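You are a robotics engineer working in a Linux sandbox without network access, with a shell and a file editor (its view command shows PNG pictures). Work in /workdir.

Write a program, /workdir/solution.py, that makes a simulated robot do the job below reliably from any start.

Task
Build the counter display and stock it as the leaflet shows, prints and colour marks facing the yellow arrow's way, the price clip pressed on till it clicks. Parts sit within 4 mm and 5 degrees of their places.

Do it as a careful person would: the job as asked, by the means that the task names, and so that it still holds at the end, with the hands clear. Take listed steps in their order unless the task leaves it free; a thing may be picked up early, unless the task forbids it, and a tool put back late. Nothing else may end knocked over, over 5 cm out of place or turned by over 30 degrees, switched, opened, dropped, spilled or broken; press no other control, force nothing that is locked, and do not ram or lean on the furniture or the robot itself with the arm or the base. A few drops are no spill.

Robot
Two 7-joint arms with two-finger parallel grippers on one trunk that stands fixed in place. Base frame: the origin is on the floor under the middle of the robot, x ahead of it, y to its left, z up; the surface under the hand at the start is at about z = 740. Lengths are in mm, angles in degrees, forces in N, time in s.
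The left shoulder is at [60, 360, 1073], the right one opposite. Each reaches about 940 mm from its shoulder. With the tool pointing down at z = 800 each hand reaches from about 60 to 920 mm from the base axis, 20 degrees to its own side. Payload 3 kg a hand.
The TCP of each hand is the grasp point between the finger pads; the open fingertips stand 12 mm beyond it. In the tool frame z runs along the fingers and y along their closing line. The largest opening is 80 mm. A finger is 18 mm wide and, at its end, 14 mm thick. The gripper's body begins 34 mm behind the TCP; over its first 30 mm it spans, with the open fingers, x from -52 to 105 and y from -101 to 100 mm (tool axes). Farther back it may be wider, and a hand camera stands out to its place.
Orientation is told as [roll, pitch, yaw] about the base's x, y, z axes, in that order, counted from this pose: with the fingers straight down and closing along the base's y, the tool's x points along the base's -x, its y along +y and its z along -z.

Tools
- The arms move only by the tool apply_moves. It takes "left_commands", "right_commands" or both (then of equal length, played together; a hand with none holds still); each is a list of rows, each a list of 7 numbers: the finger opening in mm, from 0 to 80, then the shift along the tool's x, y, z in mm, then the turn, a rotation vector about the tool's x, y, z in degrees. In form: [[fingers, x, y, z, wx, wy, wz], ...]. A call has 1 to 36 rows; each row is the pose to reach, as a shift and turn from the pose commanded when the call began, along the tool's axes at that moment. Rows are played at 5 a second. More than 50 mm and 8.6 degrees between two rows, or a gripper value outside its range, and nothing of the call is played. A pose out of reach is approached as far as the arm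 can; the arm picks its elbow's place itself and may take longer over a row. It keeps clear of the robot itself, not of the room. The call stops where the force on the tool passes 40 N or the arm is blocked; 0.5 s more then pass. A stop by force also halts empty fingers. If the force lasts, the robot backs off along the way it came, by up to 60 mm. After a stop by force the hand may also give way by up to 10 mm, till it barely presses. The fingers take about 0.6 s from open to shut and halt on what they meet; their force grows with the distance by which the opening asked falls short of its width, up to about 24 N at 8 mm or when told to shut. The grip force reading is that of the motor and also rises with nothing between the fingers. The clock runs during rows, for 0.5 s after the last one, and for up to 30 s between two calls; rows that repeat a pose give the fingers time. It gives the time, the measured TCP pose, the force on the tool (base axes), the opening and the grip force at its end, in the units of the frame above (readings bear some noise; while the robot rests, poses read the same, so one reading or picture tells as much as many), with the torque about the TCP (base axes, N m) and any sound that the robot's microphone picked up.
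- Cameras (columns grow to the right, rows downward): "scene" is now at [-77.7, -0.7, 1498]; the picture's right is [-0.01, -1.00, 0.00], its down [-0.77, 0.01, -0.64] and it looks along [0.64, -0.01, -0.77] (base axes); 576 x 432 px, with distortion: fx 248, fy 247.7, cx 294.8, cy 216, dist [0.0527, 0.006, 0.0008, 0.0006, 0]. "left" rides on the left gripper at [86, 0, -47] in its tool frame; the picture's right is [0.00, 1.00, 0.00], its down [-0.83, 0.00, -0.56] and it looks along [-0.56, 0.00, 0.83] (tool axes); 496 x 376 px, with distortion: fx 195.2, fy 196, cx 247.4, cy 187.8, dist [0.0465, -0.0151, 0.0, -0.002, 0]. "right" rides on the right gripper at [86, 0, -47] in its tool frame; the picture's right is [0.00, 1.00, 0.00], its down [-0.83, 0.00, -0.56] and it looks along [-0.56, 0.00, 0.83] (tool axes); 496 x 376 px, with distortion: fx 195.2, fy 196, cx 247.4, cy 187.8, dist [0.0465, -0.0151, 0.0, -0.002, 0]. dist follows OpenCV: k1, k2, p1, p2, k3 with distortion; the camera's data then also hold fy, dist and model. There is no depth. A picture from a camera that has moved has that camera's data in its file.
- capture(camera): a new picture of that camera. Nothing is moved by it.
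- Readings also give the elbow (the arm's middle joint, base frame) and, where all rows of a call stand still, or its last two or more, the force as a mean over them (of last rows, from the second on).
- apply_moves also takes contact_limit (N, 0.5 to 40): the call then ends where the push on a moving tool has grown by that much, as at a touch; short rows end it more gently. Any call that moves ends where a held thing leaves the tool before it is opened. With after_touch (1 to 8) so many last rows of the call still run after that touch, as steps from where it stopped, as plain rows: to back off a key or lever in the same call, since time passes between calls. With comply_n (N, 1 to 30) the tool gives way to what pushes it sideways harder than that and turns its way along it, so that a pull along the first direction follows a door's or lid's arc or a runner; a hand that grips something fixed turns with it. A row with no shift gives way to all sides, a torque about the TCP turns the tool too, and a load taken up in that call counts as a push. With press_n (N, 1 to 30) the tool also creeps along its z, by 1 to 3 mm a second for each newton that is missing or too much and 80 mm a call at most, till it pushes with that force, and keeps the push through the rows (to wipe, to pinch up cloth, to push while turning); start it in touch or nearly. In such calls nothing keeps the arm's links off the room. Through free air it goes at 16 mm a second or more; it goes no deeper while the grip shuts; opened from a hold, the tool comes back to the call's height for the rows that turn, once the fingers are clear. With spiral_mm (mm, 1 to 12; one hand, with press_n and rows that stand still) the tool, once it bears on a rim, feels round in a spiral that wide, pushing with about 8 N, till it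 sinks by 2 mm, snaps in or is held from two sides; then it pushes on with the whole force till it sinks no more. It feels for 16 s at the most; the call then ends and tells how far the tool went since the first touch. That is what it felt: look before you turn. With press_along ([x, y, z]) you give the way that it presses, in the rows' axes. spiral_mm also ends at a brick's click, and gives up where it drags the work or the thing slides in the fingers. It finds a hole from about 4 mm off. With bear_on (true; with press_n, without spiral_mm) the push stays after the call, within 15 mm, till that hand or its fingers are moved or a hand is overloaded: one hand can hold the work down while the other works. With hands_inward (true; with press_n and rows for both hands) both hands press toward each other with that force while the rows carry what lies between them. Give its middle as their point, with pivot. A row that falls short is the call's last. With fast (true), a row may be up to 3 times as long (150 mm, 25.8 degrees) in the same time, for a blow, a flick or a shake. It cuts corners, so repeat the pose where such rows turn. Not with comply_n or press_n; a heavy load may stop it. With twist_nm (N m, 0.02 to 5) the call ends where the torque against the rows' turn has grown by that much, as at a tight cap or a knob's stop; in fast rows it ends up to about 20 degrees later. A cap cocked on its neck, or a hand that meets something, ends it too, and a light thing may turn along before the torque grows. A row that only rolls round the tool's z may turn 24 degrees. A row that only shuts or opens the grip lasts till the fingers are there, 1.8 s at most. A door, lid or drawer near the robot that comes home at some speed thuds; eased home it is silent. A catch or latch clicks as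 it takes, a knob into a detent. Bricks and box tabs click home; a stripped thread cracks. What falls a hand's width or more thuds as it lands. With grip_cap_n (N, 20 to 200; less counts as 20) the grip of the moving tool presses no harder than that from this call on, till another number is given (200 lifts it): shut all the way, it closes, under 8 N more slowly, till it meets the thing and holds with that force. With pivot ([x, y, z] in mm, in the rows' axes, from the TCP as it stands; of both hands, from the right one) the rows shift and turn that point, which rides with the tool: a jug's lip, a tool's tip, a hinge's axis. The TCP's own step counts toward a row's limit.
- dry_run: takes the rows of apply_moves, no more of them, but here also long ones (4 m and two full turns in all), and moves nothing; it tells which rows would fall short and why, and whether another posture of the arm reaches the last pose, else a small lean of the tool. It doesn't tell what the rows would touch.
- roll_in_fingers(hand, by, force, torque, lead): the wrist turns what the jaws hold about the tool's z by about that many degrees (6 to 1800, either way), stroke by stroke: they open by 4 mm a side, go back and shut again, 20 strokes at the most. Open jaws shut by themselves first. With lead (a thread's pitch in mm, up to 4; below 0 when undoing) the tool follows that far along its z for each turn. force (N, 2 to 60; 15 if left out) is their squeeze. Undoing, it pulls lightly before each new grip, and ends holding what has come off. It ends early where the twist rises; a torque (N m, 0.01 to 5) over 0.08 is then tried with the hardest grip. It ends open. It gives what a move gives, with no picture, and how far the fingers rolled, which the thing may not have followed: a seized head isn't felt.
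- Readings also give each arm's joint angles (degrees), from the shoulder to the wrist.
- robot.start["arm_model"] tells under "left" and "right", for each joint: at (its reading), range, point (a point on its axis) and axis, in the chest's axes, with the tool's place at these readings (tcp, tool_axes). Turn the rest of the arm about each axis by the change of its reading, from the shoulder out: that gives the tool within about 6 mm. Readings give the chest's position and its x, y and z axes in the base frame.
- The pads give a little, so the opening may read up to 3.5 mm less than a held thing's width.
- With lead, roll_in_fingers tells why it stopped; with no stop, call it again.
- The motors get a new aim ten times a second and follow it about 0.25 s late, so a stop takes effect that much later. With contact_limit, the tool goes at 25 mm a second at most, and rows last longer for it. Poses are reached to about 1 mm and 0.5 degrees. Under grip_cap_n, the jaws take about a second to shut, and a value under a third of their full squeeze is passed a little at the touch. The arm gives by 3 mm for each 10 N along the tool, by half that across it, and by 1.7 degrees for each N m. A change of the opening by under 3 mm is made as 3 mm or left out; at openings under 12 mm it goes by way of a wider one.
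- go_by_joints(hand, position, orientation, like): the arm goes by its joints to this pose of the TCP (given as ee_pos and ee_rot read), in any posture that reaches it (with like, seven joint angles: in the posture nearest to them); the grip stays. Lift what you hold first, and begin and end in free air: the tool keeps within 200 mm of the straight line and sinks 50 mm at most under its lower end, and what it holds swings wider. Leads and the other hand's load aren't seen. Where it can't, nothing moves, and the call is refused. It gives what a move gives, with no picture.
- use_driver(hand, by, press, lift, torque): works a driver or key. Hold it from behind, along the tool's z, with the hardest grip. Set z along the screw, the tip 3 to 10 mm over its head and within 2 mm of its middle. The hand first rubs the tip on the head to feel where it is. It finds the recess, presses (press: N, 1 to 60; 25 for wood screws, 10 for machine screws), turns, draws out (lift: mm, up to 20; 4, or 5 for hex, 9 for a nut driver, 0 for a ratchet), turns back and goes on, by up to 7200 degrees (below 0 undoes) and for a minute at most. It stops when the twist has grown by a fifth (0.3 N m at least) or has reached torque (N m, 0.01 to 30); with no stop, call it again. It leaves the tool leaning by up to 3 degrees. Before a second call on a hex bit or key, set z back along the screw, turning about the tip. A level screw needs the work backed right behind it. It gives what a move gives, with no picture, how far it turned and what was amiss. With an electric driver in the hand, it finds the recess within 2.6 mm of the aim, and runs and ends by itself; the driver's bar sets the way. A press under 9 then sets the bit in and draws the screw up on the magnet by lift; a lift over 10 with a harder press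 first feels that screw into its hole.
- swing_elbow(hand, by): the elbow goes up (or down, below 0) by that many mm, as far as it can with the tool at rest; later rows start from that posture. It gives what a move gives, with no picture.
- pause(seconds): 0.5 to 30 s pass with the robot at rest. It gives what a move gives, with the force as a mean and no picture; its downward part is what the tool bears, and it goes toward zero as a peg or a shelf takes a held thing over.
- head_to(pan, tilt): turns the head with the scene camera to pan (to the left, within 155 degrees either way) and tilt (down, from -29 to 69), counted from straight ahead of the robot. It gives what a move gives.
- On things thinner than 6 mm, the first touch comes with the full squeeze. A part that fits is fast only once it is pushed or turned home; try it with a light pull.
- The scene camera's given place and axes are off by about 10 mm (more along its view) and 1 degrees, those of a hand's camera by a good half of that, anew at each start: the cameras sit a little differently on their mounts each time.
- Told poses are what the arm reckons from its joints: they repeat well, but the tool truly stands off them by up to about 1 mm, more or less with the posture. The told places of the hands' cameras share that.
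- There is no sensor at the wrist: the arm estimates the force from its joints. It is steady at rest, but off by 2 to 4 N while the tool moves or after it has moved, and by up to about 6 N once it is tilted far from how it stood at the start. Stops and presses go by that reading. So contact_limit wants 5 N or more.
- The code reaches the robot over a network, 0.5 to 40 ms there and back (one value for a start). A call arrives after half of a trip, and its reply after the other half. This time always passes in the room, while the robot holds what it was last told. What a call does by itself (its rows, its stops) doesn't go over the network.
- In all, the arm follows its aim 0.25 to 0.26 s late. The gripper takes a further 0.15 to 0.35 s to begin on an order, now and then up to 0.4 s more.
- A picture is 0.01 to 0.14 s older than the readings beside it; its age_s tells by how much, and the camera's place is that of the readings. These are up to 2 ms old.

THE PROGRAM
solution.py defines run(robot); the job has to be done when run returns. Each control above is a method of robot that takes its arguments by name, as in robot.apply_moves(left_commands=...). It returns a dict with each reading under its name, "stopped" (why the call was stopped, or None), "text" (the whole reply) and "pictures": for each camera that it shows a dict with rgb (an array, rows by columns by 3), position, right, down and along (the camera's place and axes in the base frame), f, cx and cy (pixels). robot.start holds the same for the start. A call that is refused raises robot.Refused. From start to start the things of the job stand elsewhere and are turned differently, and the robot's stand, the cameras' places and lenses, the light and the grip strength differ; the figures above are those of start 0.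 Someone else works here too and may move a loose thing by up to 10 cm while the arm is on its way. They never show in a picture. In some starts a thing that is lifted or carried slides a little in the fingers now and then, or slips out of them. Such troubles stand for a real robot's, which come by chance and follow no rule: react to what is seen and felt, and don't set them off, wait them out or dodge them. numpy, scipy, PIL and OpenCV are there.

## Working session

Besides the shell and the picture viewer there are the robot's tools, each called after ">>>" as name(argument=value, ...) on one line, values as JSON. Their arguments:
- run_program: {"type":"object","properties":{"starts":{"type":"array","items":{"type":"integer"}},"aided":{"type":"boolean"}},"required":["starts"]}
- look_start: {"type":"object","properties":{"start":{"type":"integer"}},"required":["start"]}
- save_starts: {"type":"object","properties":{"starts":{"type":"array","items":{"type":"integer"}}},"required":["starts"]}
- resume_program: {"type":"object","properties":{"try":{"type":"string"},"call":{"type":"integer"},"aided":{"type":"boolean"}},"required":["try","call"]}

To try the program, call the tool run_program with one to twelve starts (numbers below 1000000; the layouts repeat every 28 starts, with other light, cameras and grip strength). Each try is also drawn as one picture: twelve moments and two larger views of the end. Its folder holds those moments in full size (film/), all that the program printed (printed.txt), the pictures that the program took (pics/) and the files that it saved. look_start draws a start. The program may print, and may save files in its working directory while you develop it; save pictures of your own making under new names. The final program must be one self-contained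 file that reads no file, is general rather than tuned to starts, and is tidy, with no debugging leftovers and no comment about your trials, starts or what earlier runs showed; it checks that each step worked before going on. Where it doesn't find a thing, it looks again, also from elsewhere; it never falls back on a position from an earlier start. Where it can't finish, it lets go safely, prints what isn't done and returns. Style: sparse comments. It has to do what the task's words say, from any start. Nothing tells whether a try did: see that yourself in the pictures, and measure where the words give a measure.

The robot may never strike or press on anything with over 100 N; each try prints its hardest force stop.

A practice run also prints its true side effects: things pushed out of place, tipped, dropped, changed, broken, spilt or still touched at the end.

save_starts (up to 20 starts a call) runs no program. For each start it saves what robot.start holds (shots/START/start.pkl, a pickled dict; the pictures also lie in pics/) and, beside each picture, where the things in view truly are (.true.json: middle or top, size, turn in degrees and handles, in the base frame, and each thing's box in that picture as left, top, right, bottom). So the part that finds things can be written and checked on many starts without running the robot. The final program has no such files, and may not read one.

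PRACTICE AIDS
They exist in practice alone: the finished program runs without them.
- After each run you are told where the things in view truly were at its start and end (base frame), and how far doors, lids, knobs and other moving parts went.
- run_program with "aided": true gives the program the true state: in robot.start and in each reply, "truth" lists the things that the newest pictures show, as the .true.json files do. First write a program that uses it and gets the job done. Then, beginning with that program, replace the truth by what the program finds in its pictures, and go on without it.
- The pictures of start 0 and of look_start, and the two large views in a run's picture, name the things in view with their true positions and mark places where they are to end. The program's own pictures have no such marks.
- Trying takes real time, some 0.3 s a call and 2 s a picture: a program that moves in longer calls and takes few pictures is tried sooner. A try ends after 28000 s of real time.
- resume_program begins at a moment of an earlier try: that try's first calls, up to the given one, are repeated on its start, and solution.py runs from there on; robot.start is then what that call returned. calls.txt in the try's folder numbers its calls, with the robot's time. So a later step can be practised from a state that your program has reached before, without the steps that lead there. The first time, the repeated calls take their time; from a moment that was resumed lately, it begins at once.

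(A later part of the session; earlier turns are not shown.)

>>> run_program(starts=[117,118,119,120,121,122,123,124,125,126,127,128], aided=false)

```text
start 117: the program ran to its end; ended at 1044 s after 657 calls; force stops 0; side effects: none; picture: runs/042_start117/film.png
truly, at the start (base frame, mm): display base middle [672.0, -12.0, 758.0], turned -101.0 degrees; stepped wing middle [665.0, 363.0, 849.0], turned -99.0 degrees; stepped wing middle [660.0, 329.0, 849.0], turned -99.0 degrees; back brace middle [649.0, 260.0, 777.0], turned -9.0 degrees; header card middle [654.0, 295.0, 799.0], turned -9.0 degrees; round topper middle [562.0, 218.0, 785.0], turned -9.0 degrees; lip balm tier middle [712.0, -310.0, 762.0], turned -90.0 degrees; lip balm carton middle [518.0, -310.0, 785.0], turned -90.0 degrees; lip balm carton middle [518.0, -198.0, 785.0], turned -90.0 degrees; lip balm carton middle [559.0, -515.0, 751.0], turned 1.0 degrees; serum tier middle [778.0, -310.0, 762.0], turned -90.0 degrees; serum bottle middle [518.0, -366.0, 788.0], turned -90.0 degrees; serum bottle middle [576.0, -343.0, 788.0], turned -90.0 degrees; serum bottle middle [683.0, -485.0, 779.0], turned -120.0 degrees; cream tier middle [646.0, -310.0, 762.0], turned -90.0 degrees; cream carton middle [484.0, -483.0, 782.0], turned -163.0 degrees
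truly, at the end (base frame, mm): display base middle [672.0, -13.0, 758.0], turned -101.0 degrees; stepped wing middle [665.0, -125.0, 844.0], turned -101.0 degrees; stepped wing middle [706.0, 94.0, 844.0], turned -101.0 degrees; back brace middle [767.0, -31.0, 812.0], turned -101.0 degrees; header card middle [747.0, -27.0, 942.0], turned -101.0 degrees; round topper middle [733.0, -101.0, 990.0], turned -102.0 degrees; lip balm tier middle [618.0, -3.0, 793.0], turned -101.0 degrees; lip balm carton middle [630.0, 62.0, 822.0], turned -101.0 degrees; lip balm carton middle [618.0, -3.0, 822.0], turned -101.0 degrees; lip balm carton middle [605.0, -69.0, 822.0], turned -100.0 degrees; serum tier middle [666.0, -11.0, 829.0], turned -101.0 degrees; serum bottle middle [678.0, 54.0, 861.0], turned 117.0 degrees; serum bottle middle [667.0, -11.0, 861.0], turned 115.0 degrees; serum bottle middle [654.0, -76.0, 861.0], turned 112.0 degrees; cream tier middle [714.0, -21.0, 865.0], turned -101.0 degrees; cream carton middle [726.0, 44.0, 900.0], turned -101.0 degrees
The display is built and stocked.

start 118: the program ran to its end; ended at 1031 s after 661 calls; force stops 0; side effects: none; picture: runs/042_start118/film.png
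truly, at the start (base frame, mm): display base middle [553.0, 61.0, 758.0], turned -8.0 degrees; stepped wing middle [592.0, 404.0, 849.0], turned -89.0 degrees; stepped wing middle [593.0, 369.0, 849.0], turned -89.0 degrees; back brace middle [593.0, 299.0, 777.0], turned 1.0 degrees; header card middle [592.0, 334.0, 799.0], turned 1.0 degrees; round topper middle [513.0, 243.0, 785.0], turned 1.0 degrees; lip balm tier middle [653.0, -242.0, 762.0], turned -86.0 degrees; lip balm carton middle [460.0, -257.0, 785.0], turned -86.0 degrees; lip balm carton middle [451.0, -146.0, 785.0], turned -86.0 degrees; lip balm carton middle [443.0, -427.0, 776.0], turned -131.0 degrees; serum tier middle [735.0, -323.0, 762.0], turned 102.0 degrees; serum bottle middle [464.0, -313.0, 788.0], turned -86.0 degrees; serum bottle middle [520.0, -286.0, 788.0], turned -86.0 degrees; serum bottle middle [455.0, -201.0, 788.0], turned -86.0 degrees; cream tier middle [587.0, -247.0, 762.0], turned -86.0 degrees; cream carton middle [581.0, -461.0, 758.0], turned 77.0 degrees
truly, at the end (base frame, mm): display base middle [555.0, 63.0, 758.0], turned -8.0 degrees; stepped wing middle [667.0, 59.0, 844.0], turned -8.0 degrees; stepped wing middle [447.0, 92.0, 844.0], turned -8.0 degrees; back brace middle [569.0, 158.0, 812.0], turned -9.0 degrees; header card middle [566.0, 138.0, 942.0], turned -9.0 degrees; round topper middle [640.0, 127.0, 990.0], turned -9.0 degrees; lip balm tier middle [547.0, 7.0, 793.0], turned -9.0 degrees; lip balm carton middle [482.0, 18.0, 822.0], turned -8.0 degrees; lip balm carton middle [547.0, 7.0, 822.0], turned -8.0 degrees; lip balm carton middle [612.0, -2.0, 822.0], turned -9.0 degrees; serum tier middle [555.0, 56.0, 829.0], turned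 -8.0 degrees; serum bottle middle [490.0, 66.0, 861.0], turned -166.0 degrees; serum bottle middle [555.0, 57.0, 861.0], turned -165.0 degrees; serum bottle middle [621.0, 47.0, 861.0], turned -134.0 degrees; cream tier middle [562.0, 104.0, 865.0], turned -9.0 degrees; cream carton middle [496.0, 115.0, 900.0], turned -8.0 degrees
The display is built and stocked.

start 119: the program ran to its end; ended at 1111 s after 680 calls; force stops 0; side effects: none; picture: runs/042_start119/film.png
truly, at the start (base frame, mm): display base middle [351.0, 92.0, 758.0], turned -83.0 degrees; stepped wing middle [395.0, 478.0, 849.0], turned -92.0 degrees; stepped wing middle [394.0, 443.0, 849.0], turned -92.0 degrees; back brace middle [391.0, 373.0, 777.0], turned -2.0 degrees; header card middle [392.0, 408.0, 799.0], turned -2.0 degrees; round topper middle [309.0, 321.0, 785.0], turned -2.0 degrees; lip balm tier middle [453.0, -203.0, 762.0], turned -89.0 degrees; lip balm carton middle [259.0, -204.0, 785.0], turned -89.0 degrees; lip balm carton middle [258.0, -92.0, 785.0], turned -89.0 degrees; lip balm carton middle [288.0, -384.0, 776.0], turned -46.0 degrees; serum tier middle [519.0, -202.0, 762.0], turned -89.0 degrees; serum bottle middle [259.0, -260.0, 788.0], turned -89.0 degrees; serum bottle middle [317.0, -237.0, 788.0], turned -89.0 degrees; serum bottle middle [258.0, -148.0, 788.0], turned -89.0 degrees; cream tier middle [387.0, -203.0, 762.0], turned -89.0 degrees; cream carton middle [387.0, -389.0, 782.0], turned -130.0 degrees
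truly, at the end (base frame, mm): display base middle [353.0, 93.0, 758.0], turned -83.0 degrees; stepped wing middle [380.0, -16.0, 844.0], turned -83.0 degrees; stepped wing middle [353.0, 205.0, 844.0], turned -83.0 degrees; header card middle [429.0, 102.0, 942.0], turned -83.0 degrees; round topper middle [438.0, 27.0, 990.0], turned -84.0 degrees; lip balm tier middle [298.0, 87.0, 793.0], turned -83.0 degrees; lip balm carton middle [290.0, 152.0, 822.0], turned -83.0 degrees; lip balm carton middle [298.0, 87.0, 822.0], turned -84.0 degrees; lip balm carton middle [306.0, 22.0, 822.0], turned -83.0 degrees; serum tier middle [347.0, 92.0, 829.0], turned -83.0 degrees; serum bottle middle [340.0, 158.0, 861.0], turned 89.0 degrees; serum bottle middle [347.0, 93.0, 861.0], turned 101.0 degrees; serum bottle middle [356.0, 26.0, 861.0], turned -164.0 degrees; cream tier middle [396.0, 98.0, 865.0], turned -83.0 degrees; cream carton middle [388.0, 163.0, 900.0], turned -83.0 degrees; cream carton middle [396.0, 98.0, 900.0], turned -83.0 degrees
The display is built and stocked.

start 120: the program ran to its end; ended at 1075 s after 675 calls; force stops 0; side effects: none; picture: runs/042_start120/film.png
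truly, at the start (base frame, mm): display base middle [526.0, 24.0, 758.0], turned -90.0 degrees; stepped wing middle [547.0, 387.0, 849.0], turned -105.0 degrees; stepped wing middle [538.0, 354.0, 849.0], turned -105.0 degrees; back brace middle [519.0, 286.0, 777.0], turned -15.0 degrees; header card middle [529.0, 320.0, 799.0], turned -15.0 degrees; round topper middle [428.0, 254.0, 785.0], turned -15.0 degrees; lip balm tier middle [604.0, -302.0, 762.0], turned -90.0 degrees; lip balm carton middle [410.0, -304.0, 785.0], turned -90.0 degrees; lip balm carton middle [409.0, -192.0, 785.0], turned -90.0 degrees; lip balm carton middle [478.0, -480.0, 776.0], turned -109.0 degrees; serum tier middle [670.0, -302.0, 762.0], turned -90.0 degrees; serum bottle middle [411.0, -360.0, 788.0], turned -90.0 degrees; serum bottle middle [469.0, -336.0, 788.0], turned -90.0 degrees; serum bottle middle [410.0, -248.0, 788.0], turned -90.0 degrees; cream tier middle [538.0, -303.0, 762.0], turned -90.0 degrees; cream carton middle [537.0, -513.0, 753.0], turned -14.0 degrees
truly, at the end (base frame, mm): display base middle [527.0, 24.0, 758.0], turned -89.0 degrees; stepped wing middle [541.0, -87.0, 844.0], turned -89.0 degrees; stepped wing middle [538.0, 135.0, 844.0], turned -89.0 degrees; back brace middle [622.0, 25.0, 812.0], turned -89.0 degrees; header card middle [602.0, 24.0, 942.0], turned -89.0 degrees; round topper middle [603.0, -49.0, 990.0], turned -89.0 degrees; lip balm tier middle [471.0, 24.0, 793.0], turned -89.0 degrees; lip balm carton middle [470.0, 90.0, 822.0], turned -90.0 degrees; lip balm carton middle [471.0, 23.0, 822.0], turned -89.0 degrees; lip balm carton middle [472.0, -42.0, 822.0], turned -89.0 degrees; serum tier middle [520.0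, 25.0, 829.0], turned -89.0 degrees; serum bottle middle [519.0, 91.0, 861.0], turned 123.0 degrees; serum bottle middle [520.0, 25.0, 861.0], turned 133.0 degrees; serum bottle middle [521.0, -42.0, 861.0], turned 85.0 degrees; cream tier middle [568.0, 25.0, 865.0], turned -89.0 degrees; cream carton middle [568.0, 90.0, 900.0], turned -89.0 degrees
Looking again, as the lip balm tier is not where it was.
The display is built and stocked.

start 121: the program ran to its end; ended at 1049 s after 660 calls; force stops 0; side effects: none; picture: runs/042_start121/film.png
truly, at the start (base frame, mm): display base middle [423.0, 36.0, 758.0], turned 13.0 degrees; stepped wing middle [375.0, 415.0, 849.0], turned -95.0 degrees; stepped wing middle [372.0, 381.0, 849.0], turned -95.0 degrees; back brace middle [366.0, 311.0, 777.0], turned -5.0 degrees; header card middle [369.0, 346.0, 799.0], turned -5.0 degrees; round topper middle [282.0, 262.0, 785.0], turned -5.0 degrees; lip balm tier middle [462.0, -260.0, 762.0], turned -90.0 degrees; lip balm carton middle [268.0, -260.0, 785.0], turned -90.0 degrees; lip balm carton middle [268.0, -148.0, 785.0], turned -90.0 degrees; lip balm carton middle [299.0, -463.0, 751.0], turned 13.0 degrees; serum tier middle [528.0, -260.0, 762.0], turned -90.0 degrees; serum bottle middle [268.0, -316.0, 788.0], turned -90.0 degrees; serum bottle middle [326.0, -293.0, 788.0], turned -90.0 degrees; serum bottle middle [268.0, -204.0, 788.0], turned -90.0 degrees; cream tier middle [396.0, -260.0, 762.0], turned -90.0 degrees; cream carton middle [326.0, -359.0, 791.0], turned -90.0 degrees
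truly, at the end (base frame, mm): display base middle [423.0, 34.0, 758.0], turned 13.0 degrees; stepped wing middle [529.0, 71.0, 844.0], turned 13.0 degrees; stepped wing middle [312.0, 20.0, 844.0], turned 13.0 degrees; back brace middle [402.0, 126.0, 812.0], turned 13.0 degrees; header card middle [406.0, 106.0, 942.0], turned 13.0 degrees; round topper middle [480.0, 124.0, 990.0], turned 13.0 degrees; lip balm tier middle [437.0, -22.0, 793.0], turned 13.0 degrees; lip balm carton middle [373.0, -35.0, 822.0], turned 13.0 degrees; lip balm carton middle [437.0, -22.0, 822.0], turned 13.0 degrees; lip balm carton middle [501.0, -8.0, 822.0], turned 13.0 degrees; serum tier middle [426.0, 26.0, 829.0], turned 13.0 degrees; serum bottle middle [362.0, 11.0, 861.0], turned -153.0 degrees; serum bottle middle [426.0, 25.0, 861.0], turned -166.0 degrees; serum bottle middle [490.0, 40.0, 861.0], turned -58.0 degrees; cream tier middle [414.0, 73.0, 865.0], turned 13.0 degrees; cream carton middle [350.0, 59.0, 900.0], turned 14.0 degrees
The display is built and stocked.

start 122: the program ran to its end; ended at 1308 s after 776 calls; force stops 0; side effects: none; picture: runs/042_start122/film.png
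truly, at the start (base frame, mm): display base middle [400.0, 140.0, 758.0], turned -90.0 degrees; stepped wing middle [354.0, 520.0, 849.0], turned -80.0 degrees; stepped wing middle [360.0, 483.0, 849.0], turned -80.0 degrees; back brace middle [372.0, 415.0, 777.0], turned 10.0 degrees; header card middle [366.0, 450.0, 799.0], turned 10.0 degrees; round topper middle [302.0, 347.0, 785.0], turned 10.0 degrees; lip balm tier middle [469.0, -150.0, 762.0], turned -90.0 degrees; lip balm carton middle [275.0, -149.0, 785.0], turned -90.0 degrees; lip balm carton middle [275.0, -37.0, 785.0], turned -90.0 degrees; lip balm carton middle [234.0, -314.0, 776.0], turned -45.0 degrees; serum tier middle [535.0, -150.0, 762.0], turned -90.0 degrees; serum bottle middle [275.0, -205.0, 788.0], turned -90.0 degrees; serum bottle middle [333.0, -182.0, 788.0], turned -90.0 degrees; serum bottle middle [275.0, -93.0, 788.0], turned -90.0 degrees; cream tier middle [397.0, -122.0, 762.0], turned 94.0 degrees; cream carton middle [380.0, -334.0, 782.0], turned 160.0 degrees
truly, at the end (base frame, mm): display base middle [369.0, 148.0, 758.0], turned -79.0 degrees; stepped wing middle [401.0, 41.0, 844.0], turned -79.0 degrees; stepped wing middle [360.0, 260.0, 844.0], turned -79.0 degrees; back brace middle [462.0, 165.0, 812.0], turned -79.0 degrees; header card middle [443.0, 161.0, 942.0], turned -79.0 degrees; round topper middle [457.0, 87.0, 990.0], turned -79.0 degrees; lip balm tier middle [314.0, 138.0, 793.0], turned -79.0 degrees; lip balm carton middle [302.0, 203.0, 822.0], turned -80.0 degrees; lip balm carton middle [314.0, 138.0, 822.0], turned -79.0 degrees; lip balm carton middle [326.0, 73.0, 822.0], turned -79.0 degrees; serum tier middle [361.0, 147.0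, 829.0], turned -79.0 degrees; serum bottle middle [349.0, 211.0, 861.0], turned 97.0 degrees; serum bottle middle [362.0, 147.0, 861.0], turned 104.0 degrees; serum bottle middle [374.0, 82.0, 861.0], turned -176.0 degrees; cream tier middle [409.0, 156.0, 865.0], turned -79.0 degrees; cream carton middle [397.0, 222.0, 900.0], turned -79.0 degrees
Trying again, as there is no free way for the left hand.
The display is built and stocked.

start 123: the program ran to its end; ended at 2562 s after 473 calls; force stops 1, the hardest at 42 N; side effects: none; picture: runs/042_start123/film.png
truly, at the start (base frame, mm): display base middle [406.0, -47.0, 758.0], turned -97.0 degrees; stepped wing middle [401.0, 307.0, 849.0], turned -89.0 degrees; stepped wing middle [401.0, 272.0, 849.0], turned -89.0 degrees; back brace middle [402.0, 202.0, 777.0], turned 1.0 degrees; header card middle [401.0, 237.0, 799.0], turned 1.0 degrees; round topper middle [322.0, 146.0, 785.0], turned 1.0 degrees; lip balm tier middle [512.0, -360.0, 762.0], turned -90.0 degrees; lip balm carton middle [318.0, -360.0, 785.0], turned -90.0 degrees; lip balm carton middle [318.0, -248.0, 785.0], turned -90.0 degrees; lip balm carton middle [361.0, -538.0, 776.0], turned -52.0 degrees; serum tier middle [578.0, -360.0, 762.0], turned -90.0 degrees; serum bottle middle [318.0, -416.0, 788.0], turned -90.0 degrees; serum bottle middle [376.0, -393.0, 788.0], turned -90.0 degrees; serum bottle middle [318.0, -304.0, 788.0], turned -90.0 degrees; cream tier middle [446.0, -360.0, 762.0], turned -90.0 degrees; cream carton middle [489.0, -535.0, 782.0], turned 60.0 degrees
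truly, at the end (base frame, mm): display base middle [434.0, -32.0, 758.0], turned -98.0 degrees; stepped wing middle [431.0, -144.0, 844.0], turned -98.0 degrees; stepped wing middle [470.0, 78.0, 854.0], turned -97.0 degrees; back brace middle [562.0, -29.0, 848.0], turned -82.0 degrees; header card middle [301.0, 233.0, 799.0], turned 1.0 degrees; round topper middle [322.0, 143.0, 785.0], turned 1.0 degrees; lip balm tier middle [512.0, -360.0, 762.0], turned -90.0 degrees; lip balm carton middle [318.0, -360.0, 785.0], turned -90.0 degrees; lip balm carton middle [318.0, -248.0, 785.0], turned -90.0 degrees; lip balm carton middle [361.0, -538.0, 776.0], turned -52.0 degrees; serum tier middle [578.0, -360.0, 762.0], turned -90.0 degrees; serum bottle middle [318.0, -416.0, 788.0], turned -90.0 degrees; serum bottle middle [376.0, -393.0, 788.0], turned -90.0 degrees; serum bottle middle [318.0, -304.0, 788.0], turned -90.0 degrees; cream tier middle [446.0, -360.0, 762.0], turned -90.0 degrees; cream carton middle [489.0, -535.0, 782.0], turned 60.0 degrees
Looking again, as the base is not where it was.
Looking again, as the brace has left the fingers.
Trying again, as the brace is not to be seen.
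Trying again, as the brace is not to be seen.
Stopped: the brace is not to be seen.
Not in place: brace, lip balm tier, serum tier, cream tier, pink cream, green cream, yellow cream, pink serum, green serum, yellow serum, pink lip balm, green lip balm, yellow lip balm, header, topper.

start 124: the program ran to its end; ended at 1012 s after 634 calls; force stops 0; side effects: none; picture: runs/042_start124/film.png
truly, at the start (base frame, mm): display base middle [527.0, 39.0, 758.0], turned -91.0 degrees; stepped wing middle [500.0, 410.0, 849.0], turned -101.0 degrees; stepped wing middle [493.0, 375.0, 849.0], turned -101.0 degrees; back brace middle [480.0, 307.0, 777.0], turned -11.0 degrees; header card middle [486.0, 341.0, 799.0], turned -11.0 degrees; round topper middle [391.0, 267.0, 785.0], turned -11.0 degrees; lip balm tier middle [562.0, -260.0, 762.0], turned -90.0 degrees; lip balm carton middle [368.0, -260.0, 785.0], turned -90.0 degrees; lip balm carton middle [368.0, -148.0, 785.0], turned -90.0 degrees; lip balm carton middle [345.0, -434.0, 776.0], turned 162.0 degrees; serum tier middle [628.0, -260.0, 762.0], turned -90.0 degrees; serum bottle middle [368.0, -316.0, 788.0], turned -90.0 degrees; serum bottle middle [426.0, -293.0, 788.0], turned -90.0 degrees; serum bottle middle [415.0, -433.0, 779.0], turned -116.0 degrees; cream tier middle [496.0, -260.0, 762.0], turned -90.0 degrees; cream carton middle [476.0, -464.0, 753.0], turned -6.0 degrees
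truly, at the end (base frame, mm): display base middle [534.0, 38.0, 758.0], turned -92.0 degrees; stepped wing middle [544.0, -74.0, 844.0], turned -92.0 degrees; stepped wing middle [551.0, 149.0, 844.0], turned -92.0 degrees; back brace middle [631.0, 34.0, 812.0], turned -92.0 degrees; header card middle [610.0, 35.0, 942.0], turned -92.0 degrees; round topper middle [607.0, -39.0, 990.0], turned -92.0 degrees; lip balm tier middle [478.0, 40.0, 793.0], turned -92.0 degrees; lip balm carton middle [480.0, 106.0, 822.0], turned -92.0 degrees; lip balm carton middle [478.0, 40.0, 822.0], turned -92.0 degrees; lip balm carton middle [476.0, -26.0, 822.0], turned -92.0 degrees; serum tier middle [527.0, 37.0, 829.0], turned -92.0 degrees; serum bottle middle [529.0, 103.0, 861.0], turned 92.0 degrees; serum bottle middle [527.0, 37.0, 861.0], turned 93.0 degrees; serum bottle middle [526.0, -29.0, 861.0], turned 97.0 degrees; cream tier middle [577.0, 36.0, 865.0], turned -92.0 degrees; cream carton middle [579.0, 102.0, 900.0], turned -92.0 degrees
The display is built and stocked.

start 125: the program ran to its end; ended at 607 s after 289 calls; force stops 0; side effects: none; picture: runs/042_start125/film.png
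truly, at the start (base frame, mm): display base middle [531.0, 8.0, 758.0], turned -78.0 degrees; stepped wing middle [551.0, 391.0, 849.0], turned -102.0 degrees; stepped wing middle [543.0, 357.0, 849.0], turned -102.0 degrees; back brace middle [528.0, 288.0, 777.0], turned -12.0 degrees; header card middle [536.0, 322.0, 799.0], turned -12.0 degrees; round topper middle [439.0, 251.0, 785.0], turned -12.0 degrees; lip balm tier middle [598.0, -291.0, 762.0], turned -89.0 degrees; lip balm carton middle [404.0, -295.0, 785.0], turned -89.0 degrees; lip balm carton middle [402.0, -183.0, 785.0], turned -89.0 degrees; lip balm carton middle [477.0, -469.0, 776.0], turned 39.0 degrees; serum tier middle [664.0, -290.0, 762.0], turned -89.0 degrees; serum bottle middle [405.0, -351.0, 788.0], turned -89.0 degrees; serum bottle middle [463.0, -327.0, 788.0], turned -89.0 degrees; serum bottle middle [403.0, -239.0, 788.0], turned -89.0 degrees; cream tier middle [532.0, -293.0, 762.0], turned -89.0 degrees; cream carton middle [601.0, -487.0, 782.0], turned 174.0 degrees
truly, at the end (base frame, mm): display base middle [531.0, 8.0, 758.0], turned -78.0 degrees; stepped wing middle [550.0, 391.0, 849.0], turned -102.0 degrees; stepped wing middle [543.0, 357.0, 849.0], turned -102.0 degrees; back brace middle [528.0, 288.0, 777.0], turned -12.0 degrees; header card middle [536.0, 322.0, 799.0], turned -12.0 degrees; round topper middle [439.0, 251.0, 785.0], turned -12.0 degrees; lip balm tier middle [598.0, -291.0, 762.0], turned -89.0 degrees; lip balm carton middle [404.0, -295.0, 785.0], turned -89.0 degrees; lip balm carton middle [402.0, -183.0, 785.0], turned -89.0 degrees; lip balm carton middle [477.0, -469.0, 776.0], turned 39.0 degrees; serum tier middle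 [664.0, -290.0, 762.0], turned -89.0 degrees; serum bottle middle [405.0, -351.0, 788.0], turned -89.0 degrees; serum bottle middle [463.0, -327.0, 788.0], turned -89.0 degrees; serum bottle middle [403.0, -239.0, 788.0], turned -89.0 degrees; cream tier middle [532.0, -293.0, 762.0], turned -89.0 degrees; cream carton middle [601.0, -487.0, 782.0], turned 174.0 degrees
Looking again, as the base is not where it was.
Looking again, as the base is not where it was.
Looking again, as the base is not where it was.
Looking again, as the base is not where it was.
Looking again, as the clip is not where it was.
Stopped: the clip does not get to its place.
Not in place: clip, near wing, far wing, brace, lip balm tier, serum tier, cream tier, pink cream, green cream, yellow cream, pink serum, green serum, yellow serum, pink lip balm, green lip balm, yellow lip balm, header, topper.

start 126: the program ran to its end; ended at 1106 s after 653 calls; force stops 0; side effects: none; picture: runs/042_start126/film.png
truly, at the start (base frame, mm): display base middle [387.0, 79.0, 758.0], turned -180.0 degrees; stepped wing middle [455.0, 466.0, 849.0], turned -93.0 degrees; stepped wing middle [452.0, 431.0, 849.0], turned -93.0 degrees; back brace middle [448.0, 361.0, 777.0], turned -3.0 degrees; header card middle [450.0, 396.0, 799.0], turned -3.0 degrees; round topper middle [364.0, 311.0, 785.0], turned -3.0 degrees; lip balm tier middle [512.0, -210.0, 762.0], turned -90.0 degrees; lip balm carton middle [318.0, -210.0, 785.0], turned -90.0 degrees; lip balm carton middle [318.0, -98.0, 785.0], turned -90.0 degrees; lip balm carton middle [432.0, -380.0, 776.0], turned 111.0 degrees; serum tier middle [578.0, -210.0, 762.0], turned -90.0 degrees; serum bottle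 middle [318.0, -266.0, 788.0], turned -90.0 degrees; serum bottle middle [376.0, -243.0, 788.0], turned -90.0 degrees; serum bottle middle [321.0, -409.0, 754.0], turned -180.0 degrees; cream tier middle [446.0, -210.0, 762.0], turned -90.0 degrees; cream carton middle [376.0, -309.0, 791.0], turned -90.0 degrees
truly, at the end (base frame, mm): display base middle [388.0, 78.0, 758.0], turned -179.0 degrees; stepped wing middle [277.0, 65.0, 844.0], turned -179.0 degrees; stepped wing middle [500.0, 68.0, 844.0], turned -179.0 degrees; back brace middle [389.0, -16.0, 812.0], turned -179.0 degrees; header card middle [389.0, 4.0, 942.0], turned -179.0 degrees; round topper middle [314.0, 3.0, 990.0], turned -179.0 degrees; lip balm tier middle [387.0, 135.0, 793.0], turned -179.0 degrees; lip balm carton middle [454.0, 136.0, 822.0], turned -179.0 degrees; lip balm carton middle [388.0, 135.0, 822.0], turned -179.0 degrees; lip balm carton middle [320.0, 135.0, 822.0], turned -179.0 degrees; serum tier middle [388.0, 88.0, 829.0], turned -179.0 degrees; serum bottle middle [454.0, 89.0, 861.0], turned -7.0 degrees; serum bottle middle [388.0, 88.0, 861.0], turned -3.0 degrees; serum bottle middle [323.0, 87.0, 861.0], turned -132.0 degrees; cream tier middle [388.0, 39.0, 865.0], turned -179.0 degrees; cream carton middle [454.0, 40.0, 900.0], turned -179.0 degrees
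Looking again, as the base is not where it was.
The display is built and stocked.

start 127: the program ran to its end; ended at 1255 s after 2258 calls; force stops 0; side effects: none; picture: runs/042_start127/film.png
truly, at the start (base frame, mm): display base middle [411.0, 61.0, 758.0], turned -1.0 degrees; stepped wing middle [433.0, 422.0, 849.0], turned -104.0 degrees; stepped wing middle [425.0, 390.0, 849.0], turned -104.0 degrees; back brace middle [407.0, 322.0, 777.0], turned -14.0 degrees; header card middle [416.0, 356.0, 799.0], turned -14.0 degrees; round topper middle [316.0, 288.0, 785.0], turned -14.0 degrees; lip balm tier middle [486.0, -255.0, 762.0], turned -91.0 degrees; lip balm carton middle [292.0, -252.0, 785.0], turned -91.0 degrees; lip balm carton middle [230.0, -244.0, 776.0], turned -83.0 degrees; lip balm carton middle [290.0, -364.0, 785.0], turned -91.0 degrees; serum tier middle [552.0, -257.0, 762.0], turned -91.0 degrees; serum bottle middle [291.0, -308.0, 788.0], turned -91.0 degrees; serum bottle middle [349.0, -286.0, 788.0], turned -91.0 degrees; serum bottle middle [293.0, -196.0, 788.0], turned -91.0 degrees; cream tier middle [420.0, -254.0, 762.0], turned -91.0 degrees; cream carton middle [268.0, -439.0, 782.0], turned -135.0 degrees
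truly, at the end (base frame, mm): display base middle [407.0, 63.0, 758.0], turned -1.0 degrees; stepped wing middle [519.0, 74.0, 844.0], turned -1.0 degrees; stepped wing middle [296.0, 77.0, 844.0], turned -1.0 degrees; back brace middle [408.0, 158.0, 812.0], turned -1.0 degrees; header card middle [319.0, 380.0, 799.0], turned -14.0 degrees; round topper middle [316.0, 288.0, 785.0], turned -14.0 degrees; lip balm tier middle [407.0, 7.0, 793.0], turned -1.0 degrees; lip balm carton middle [341.0, 9.0, 822.0], turned -1.0 degrees; lip balm carton middle [230.0, -244.0, 776.0], turned -83.0 degrees; lip balm carton middle [290.0, -364.0, 785.0], turned -91.0 degrees; serum tier middle [406.0, 57.0, 829.0], turned -1.0 degrees; serum bottle middle [341.0, 58.0, 861.0], turned -174.0 degrees; serum bottle middle [407.0, 57.0, 861.0], turned -162.0 degrees; serum bottle middle [473.0, 56.0, 861.0], turned 134.0 degrees; cream tier middle [408.0, 105.0, 865.0], turned -1.0 degrees; cream carton middle [342.0, 106.0, 900.0], turned -1.0 degrees
Looking again, as the yellow serum has left the fingers.
Looking again, as the pink lip balm has left the fingers.
Trying again, as the right hand finds no place to look from.
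Trying again, as the green lip balm is not to be seen.
Stopped: the green lip balm is not to be seen.
Not in place: green lip balm, yellow lip balm, header, topper.

start 128: the program ran to its end; ended at 1074 s after 650 calls; force stops 0; side effects: none; picture: runs/042_start128/film.png
truly, at the start (base frame, mm): display base middle [500.0, 40.0, 758.0], turned -90.0 degrees; stepped wing middle [495.0, 399.0, 849.0], turned -87.0 degrees; stepped wing middle [497.0, 363.0, 849.0], turned -87.0 degrees; back brace middle [500.0, 293.0, 777.0], turned 3.0 degrees; header card middle [498.0, 328.0, 799.0], turned 3.0 degrees; round topper middle [423.0, 234.0, 785.0], turned 3.0 degrees; lip balm tier middle [550.0, -253.0, 762.0], turned -92.0 degrees; lip balm carton middle [356.0, -245.0, 785.0], turned -92.0 degrees; lip balm carton middle [361.0, -133.0, 785.0], turned -92.0 degrees; lip balm carton middle [454.0, -454.0, 751.0], turned -170.0 degrees; serum tier middle [616.0, -255.0, 762.0], turned -92.0 degrees; serum bottle middle [354.0, -301.0, 788.0], turned -92.0 degrees; serum bottle middle [413.0, -280.0, 788.0], turned -92.0 degrees; serum bottle middle [358.0, -189.0, 788.0], turned -92.0 degrees; cream tier middle [484.0, -250.0, 762.0], turned -92.0 degrees; cream carton middle [358.0, -438.0, 782.0], turned 31.0 degrees
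truly, at the end (base frame, mm): display base middle [502.0, 41.0, 758.0], turned -90.0 degrees; stepped wing middle [514.0, -70.0, 844.0], turned -90.0 degrees; stepped wing middle [516.0, 153.0, 844.0], turned -90.0 degrees; back brace middle [597.0, 41.0, 812.0], turned -91.0 degrees; header card middle [578.0, 41.0, 942.0], turned -90.0 degrees; round topper middle [577.0, -32.0, 990.0], turned -90.0 degrees; lip balm tier middle [446.0, 42.0, 793.0], turned -91.0 degrees; lip balm carton middle [447.0, 108.0, 822.0], turned -91.0 degrees; lip balm carton middle [446.0, 42.0, 822.0], turned -91.0 degrees; lip balm carton middle [445.0, -25.0, 822.0], turned -91.0 degrees; serum tier middle [495.0, 41.0, 829.0], turned -91.0 degrees; serum bottle middle [496.0, 107.0, 861.0], turned 89.0 degrees; serum bottle middle [496.0, 41.0, 861.0], turned 92.0 degrees; serum bottle middle [496.0, -25.0, 861.0], turned -163.0 degrees; cream tier middle [544.0, 41.0, 865.0], turned -91.0 degrees; cream carton middle [545.0, 107.0, 900.0], turned -90.0 degrees
The display is built and stocked.
```

View /workdir/runs/042_start125/film.png

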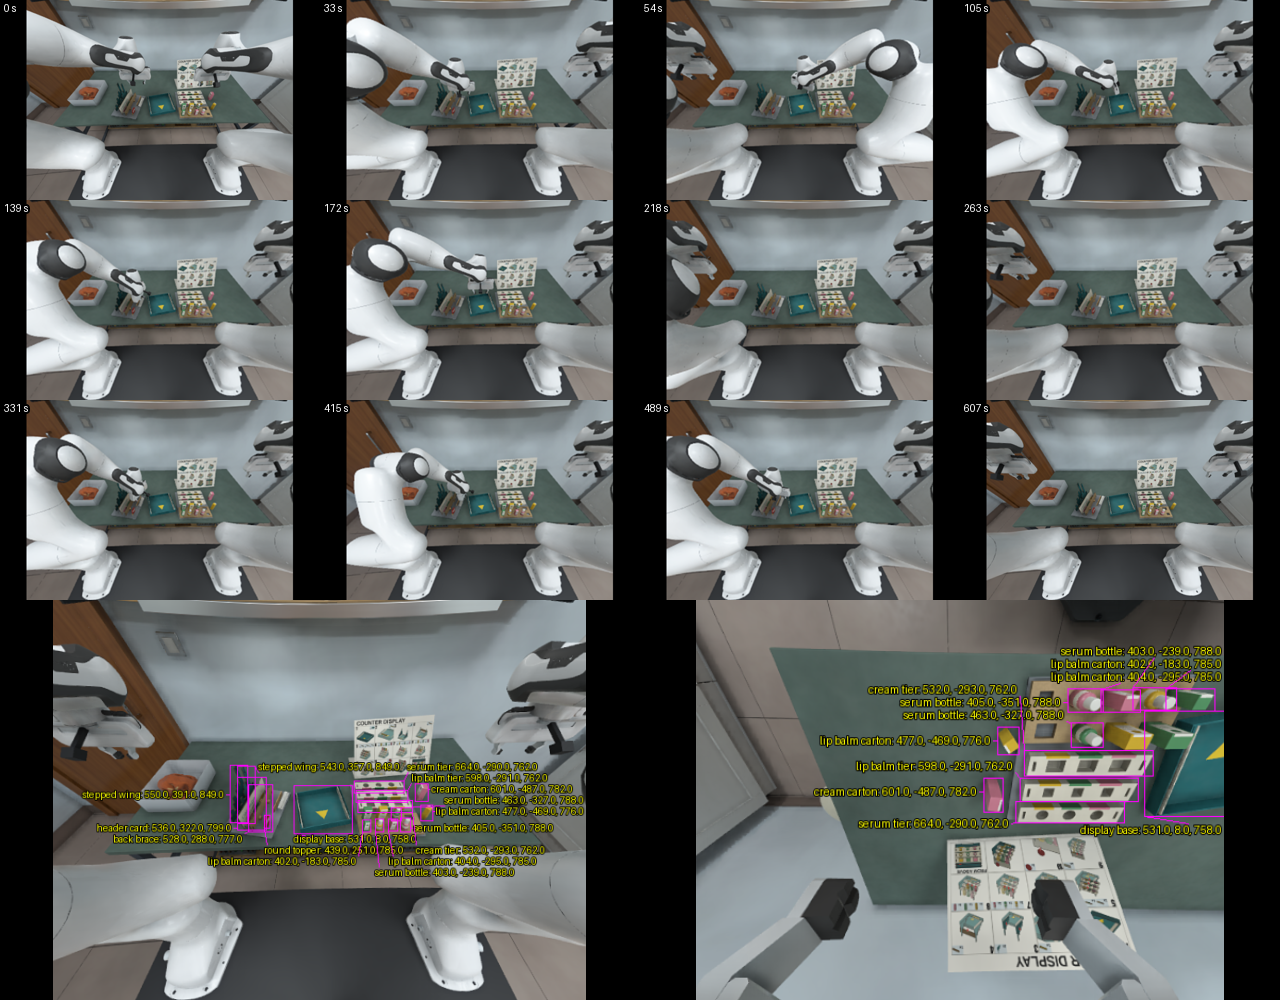

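```bash
cd /workdir; ls runs/042_start125 runs/042_start125/pics | head -80; wc -l src/*.py
```

```text
runs/042_start125:
calls.txt
film
film.png
pics
printed.txt
solution.py

runs/042_start125/pics:
000_left.json
000_left.png
000_right.json
000_right.png
000_scene.json
000_scene.png
005_left.json
005_left.png
008_right.json
008_right.png
012_left.json
012_left.png
017_left.json
017_left.png
023_left.json
023_left.png
026_left.json
026_left.png
031_left.json
031_left.png
034_left.json
034_left.png
042_right.json
042_right.png
045_right.json
045_right.png
049_right.json
049_right.png
054_right.json
054_right.png
057_right.json
057_right.png
060_right.json
060_right.png
069_left.json
069_left.png
075_left.json
075_left.png
079_left.json
079_left.png
083_left.json
083_left.png
086_left.json
086_left.png
095_left.json
095_left.png
101_left.json
101_left.png
105_left.json
105_left.png
108_left.json
108_left.png
111_left.json
111_left.png
119_left.json
119_left.png
125_left.json
125_left.png
129_left.json
129_left.png
132_left.json
132_left.png
136_left.json
136_left.png
144_left.json
144_left.png
150_left.json
150_left.png
153_left.json
153_left.png
163_left.json
   264 src/a_geom.py
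   160 src/b_models.py
   290 src/c_vision.py
   188 src/d_search.py
   120 src/e_arm.py
   260 src/f_cell.py
   456 src/g_survey.py
   330 src/h_plan.py
   279 src/i_hands.py
   263 src/j_job.py
    15 src/z_run.py
  2625 total
```

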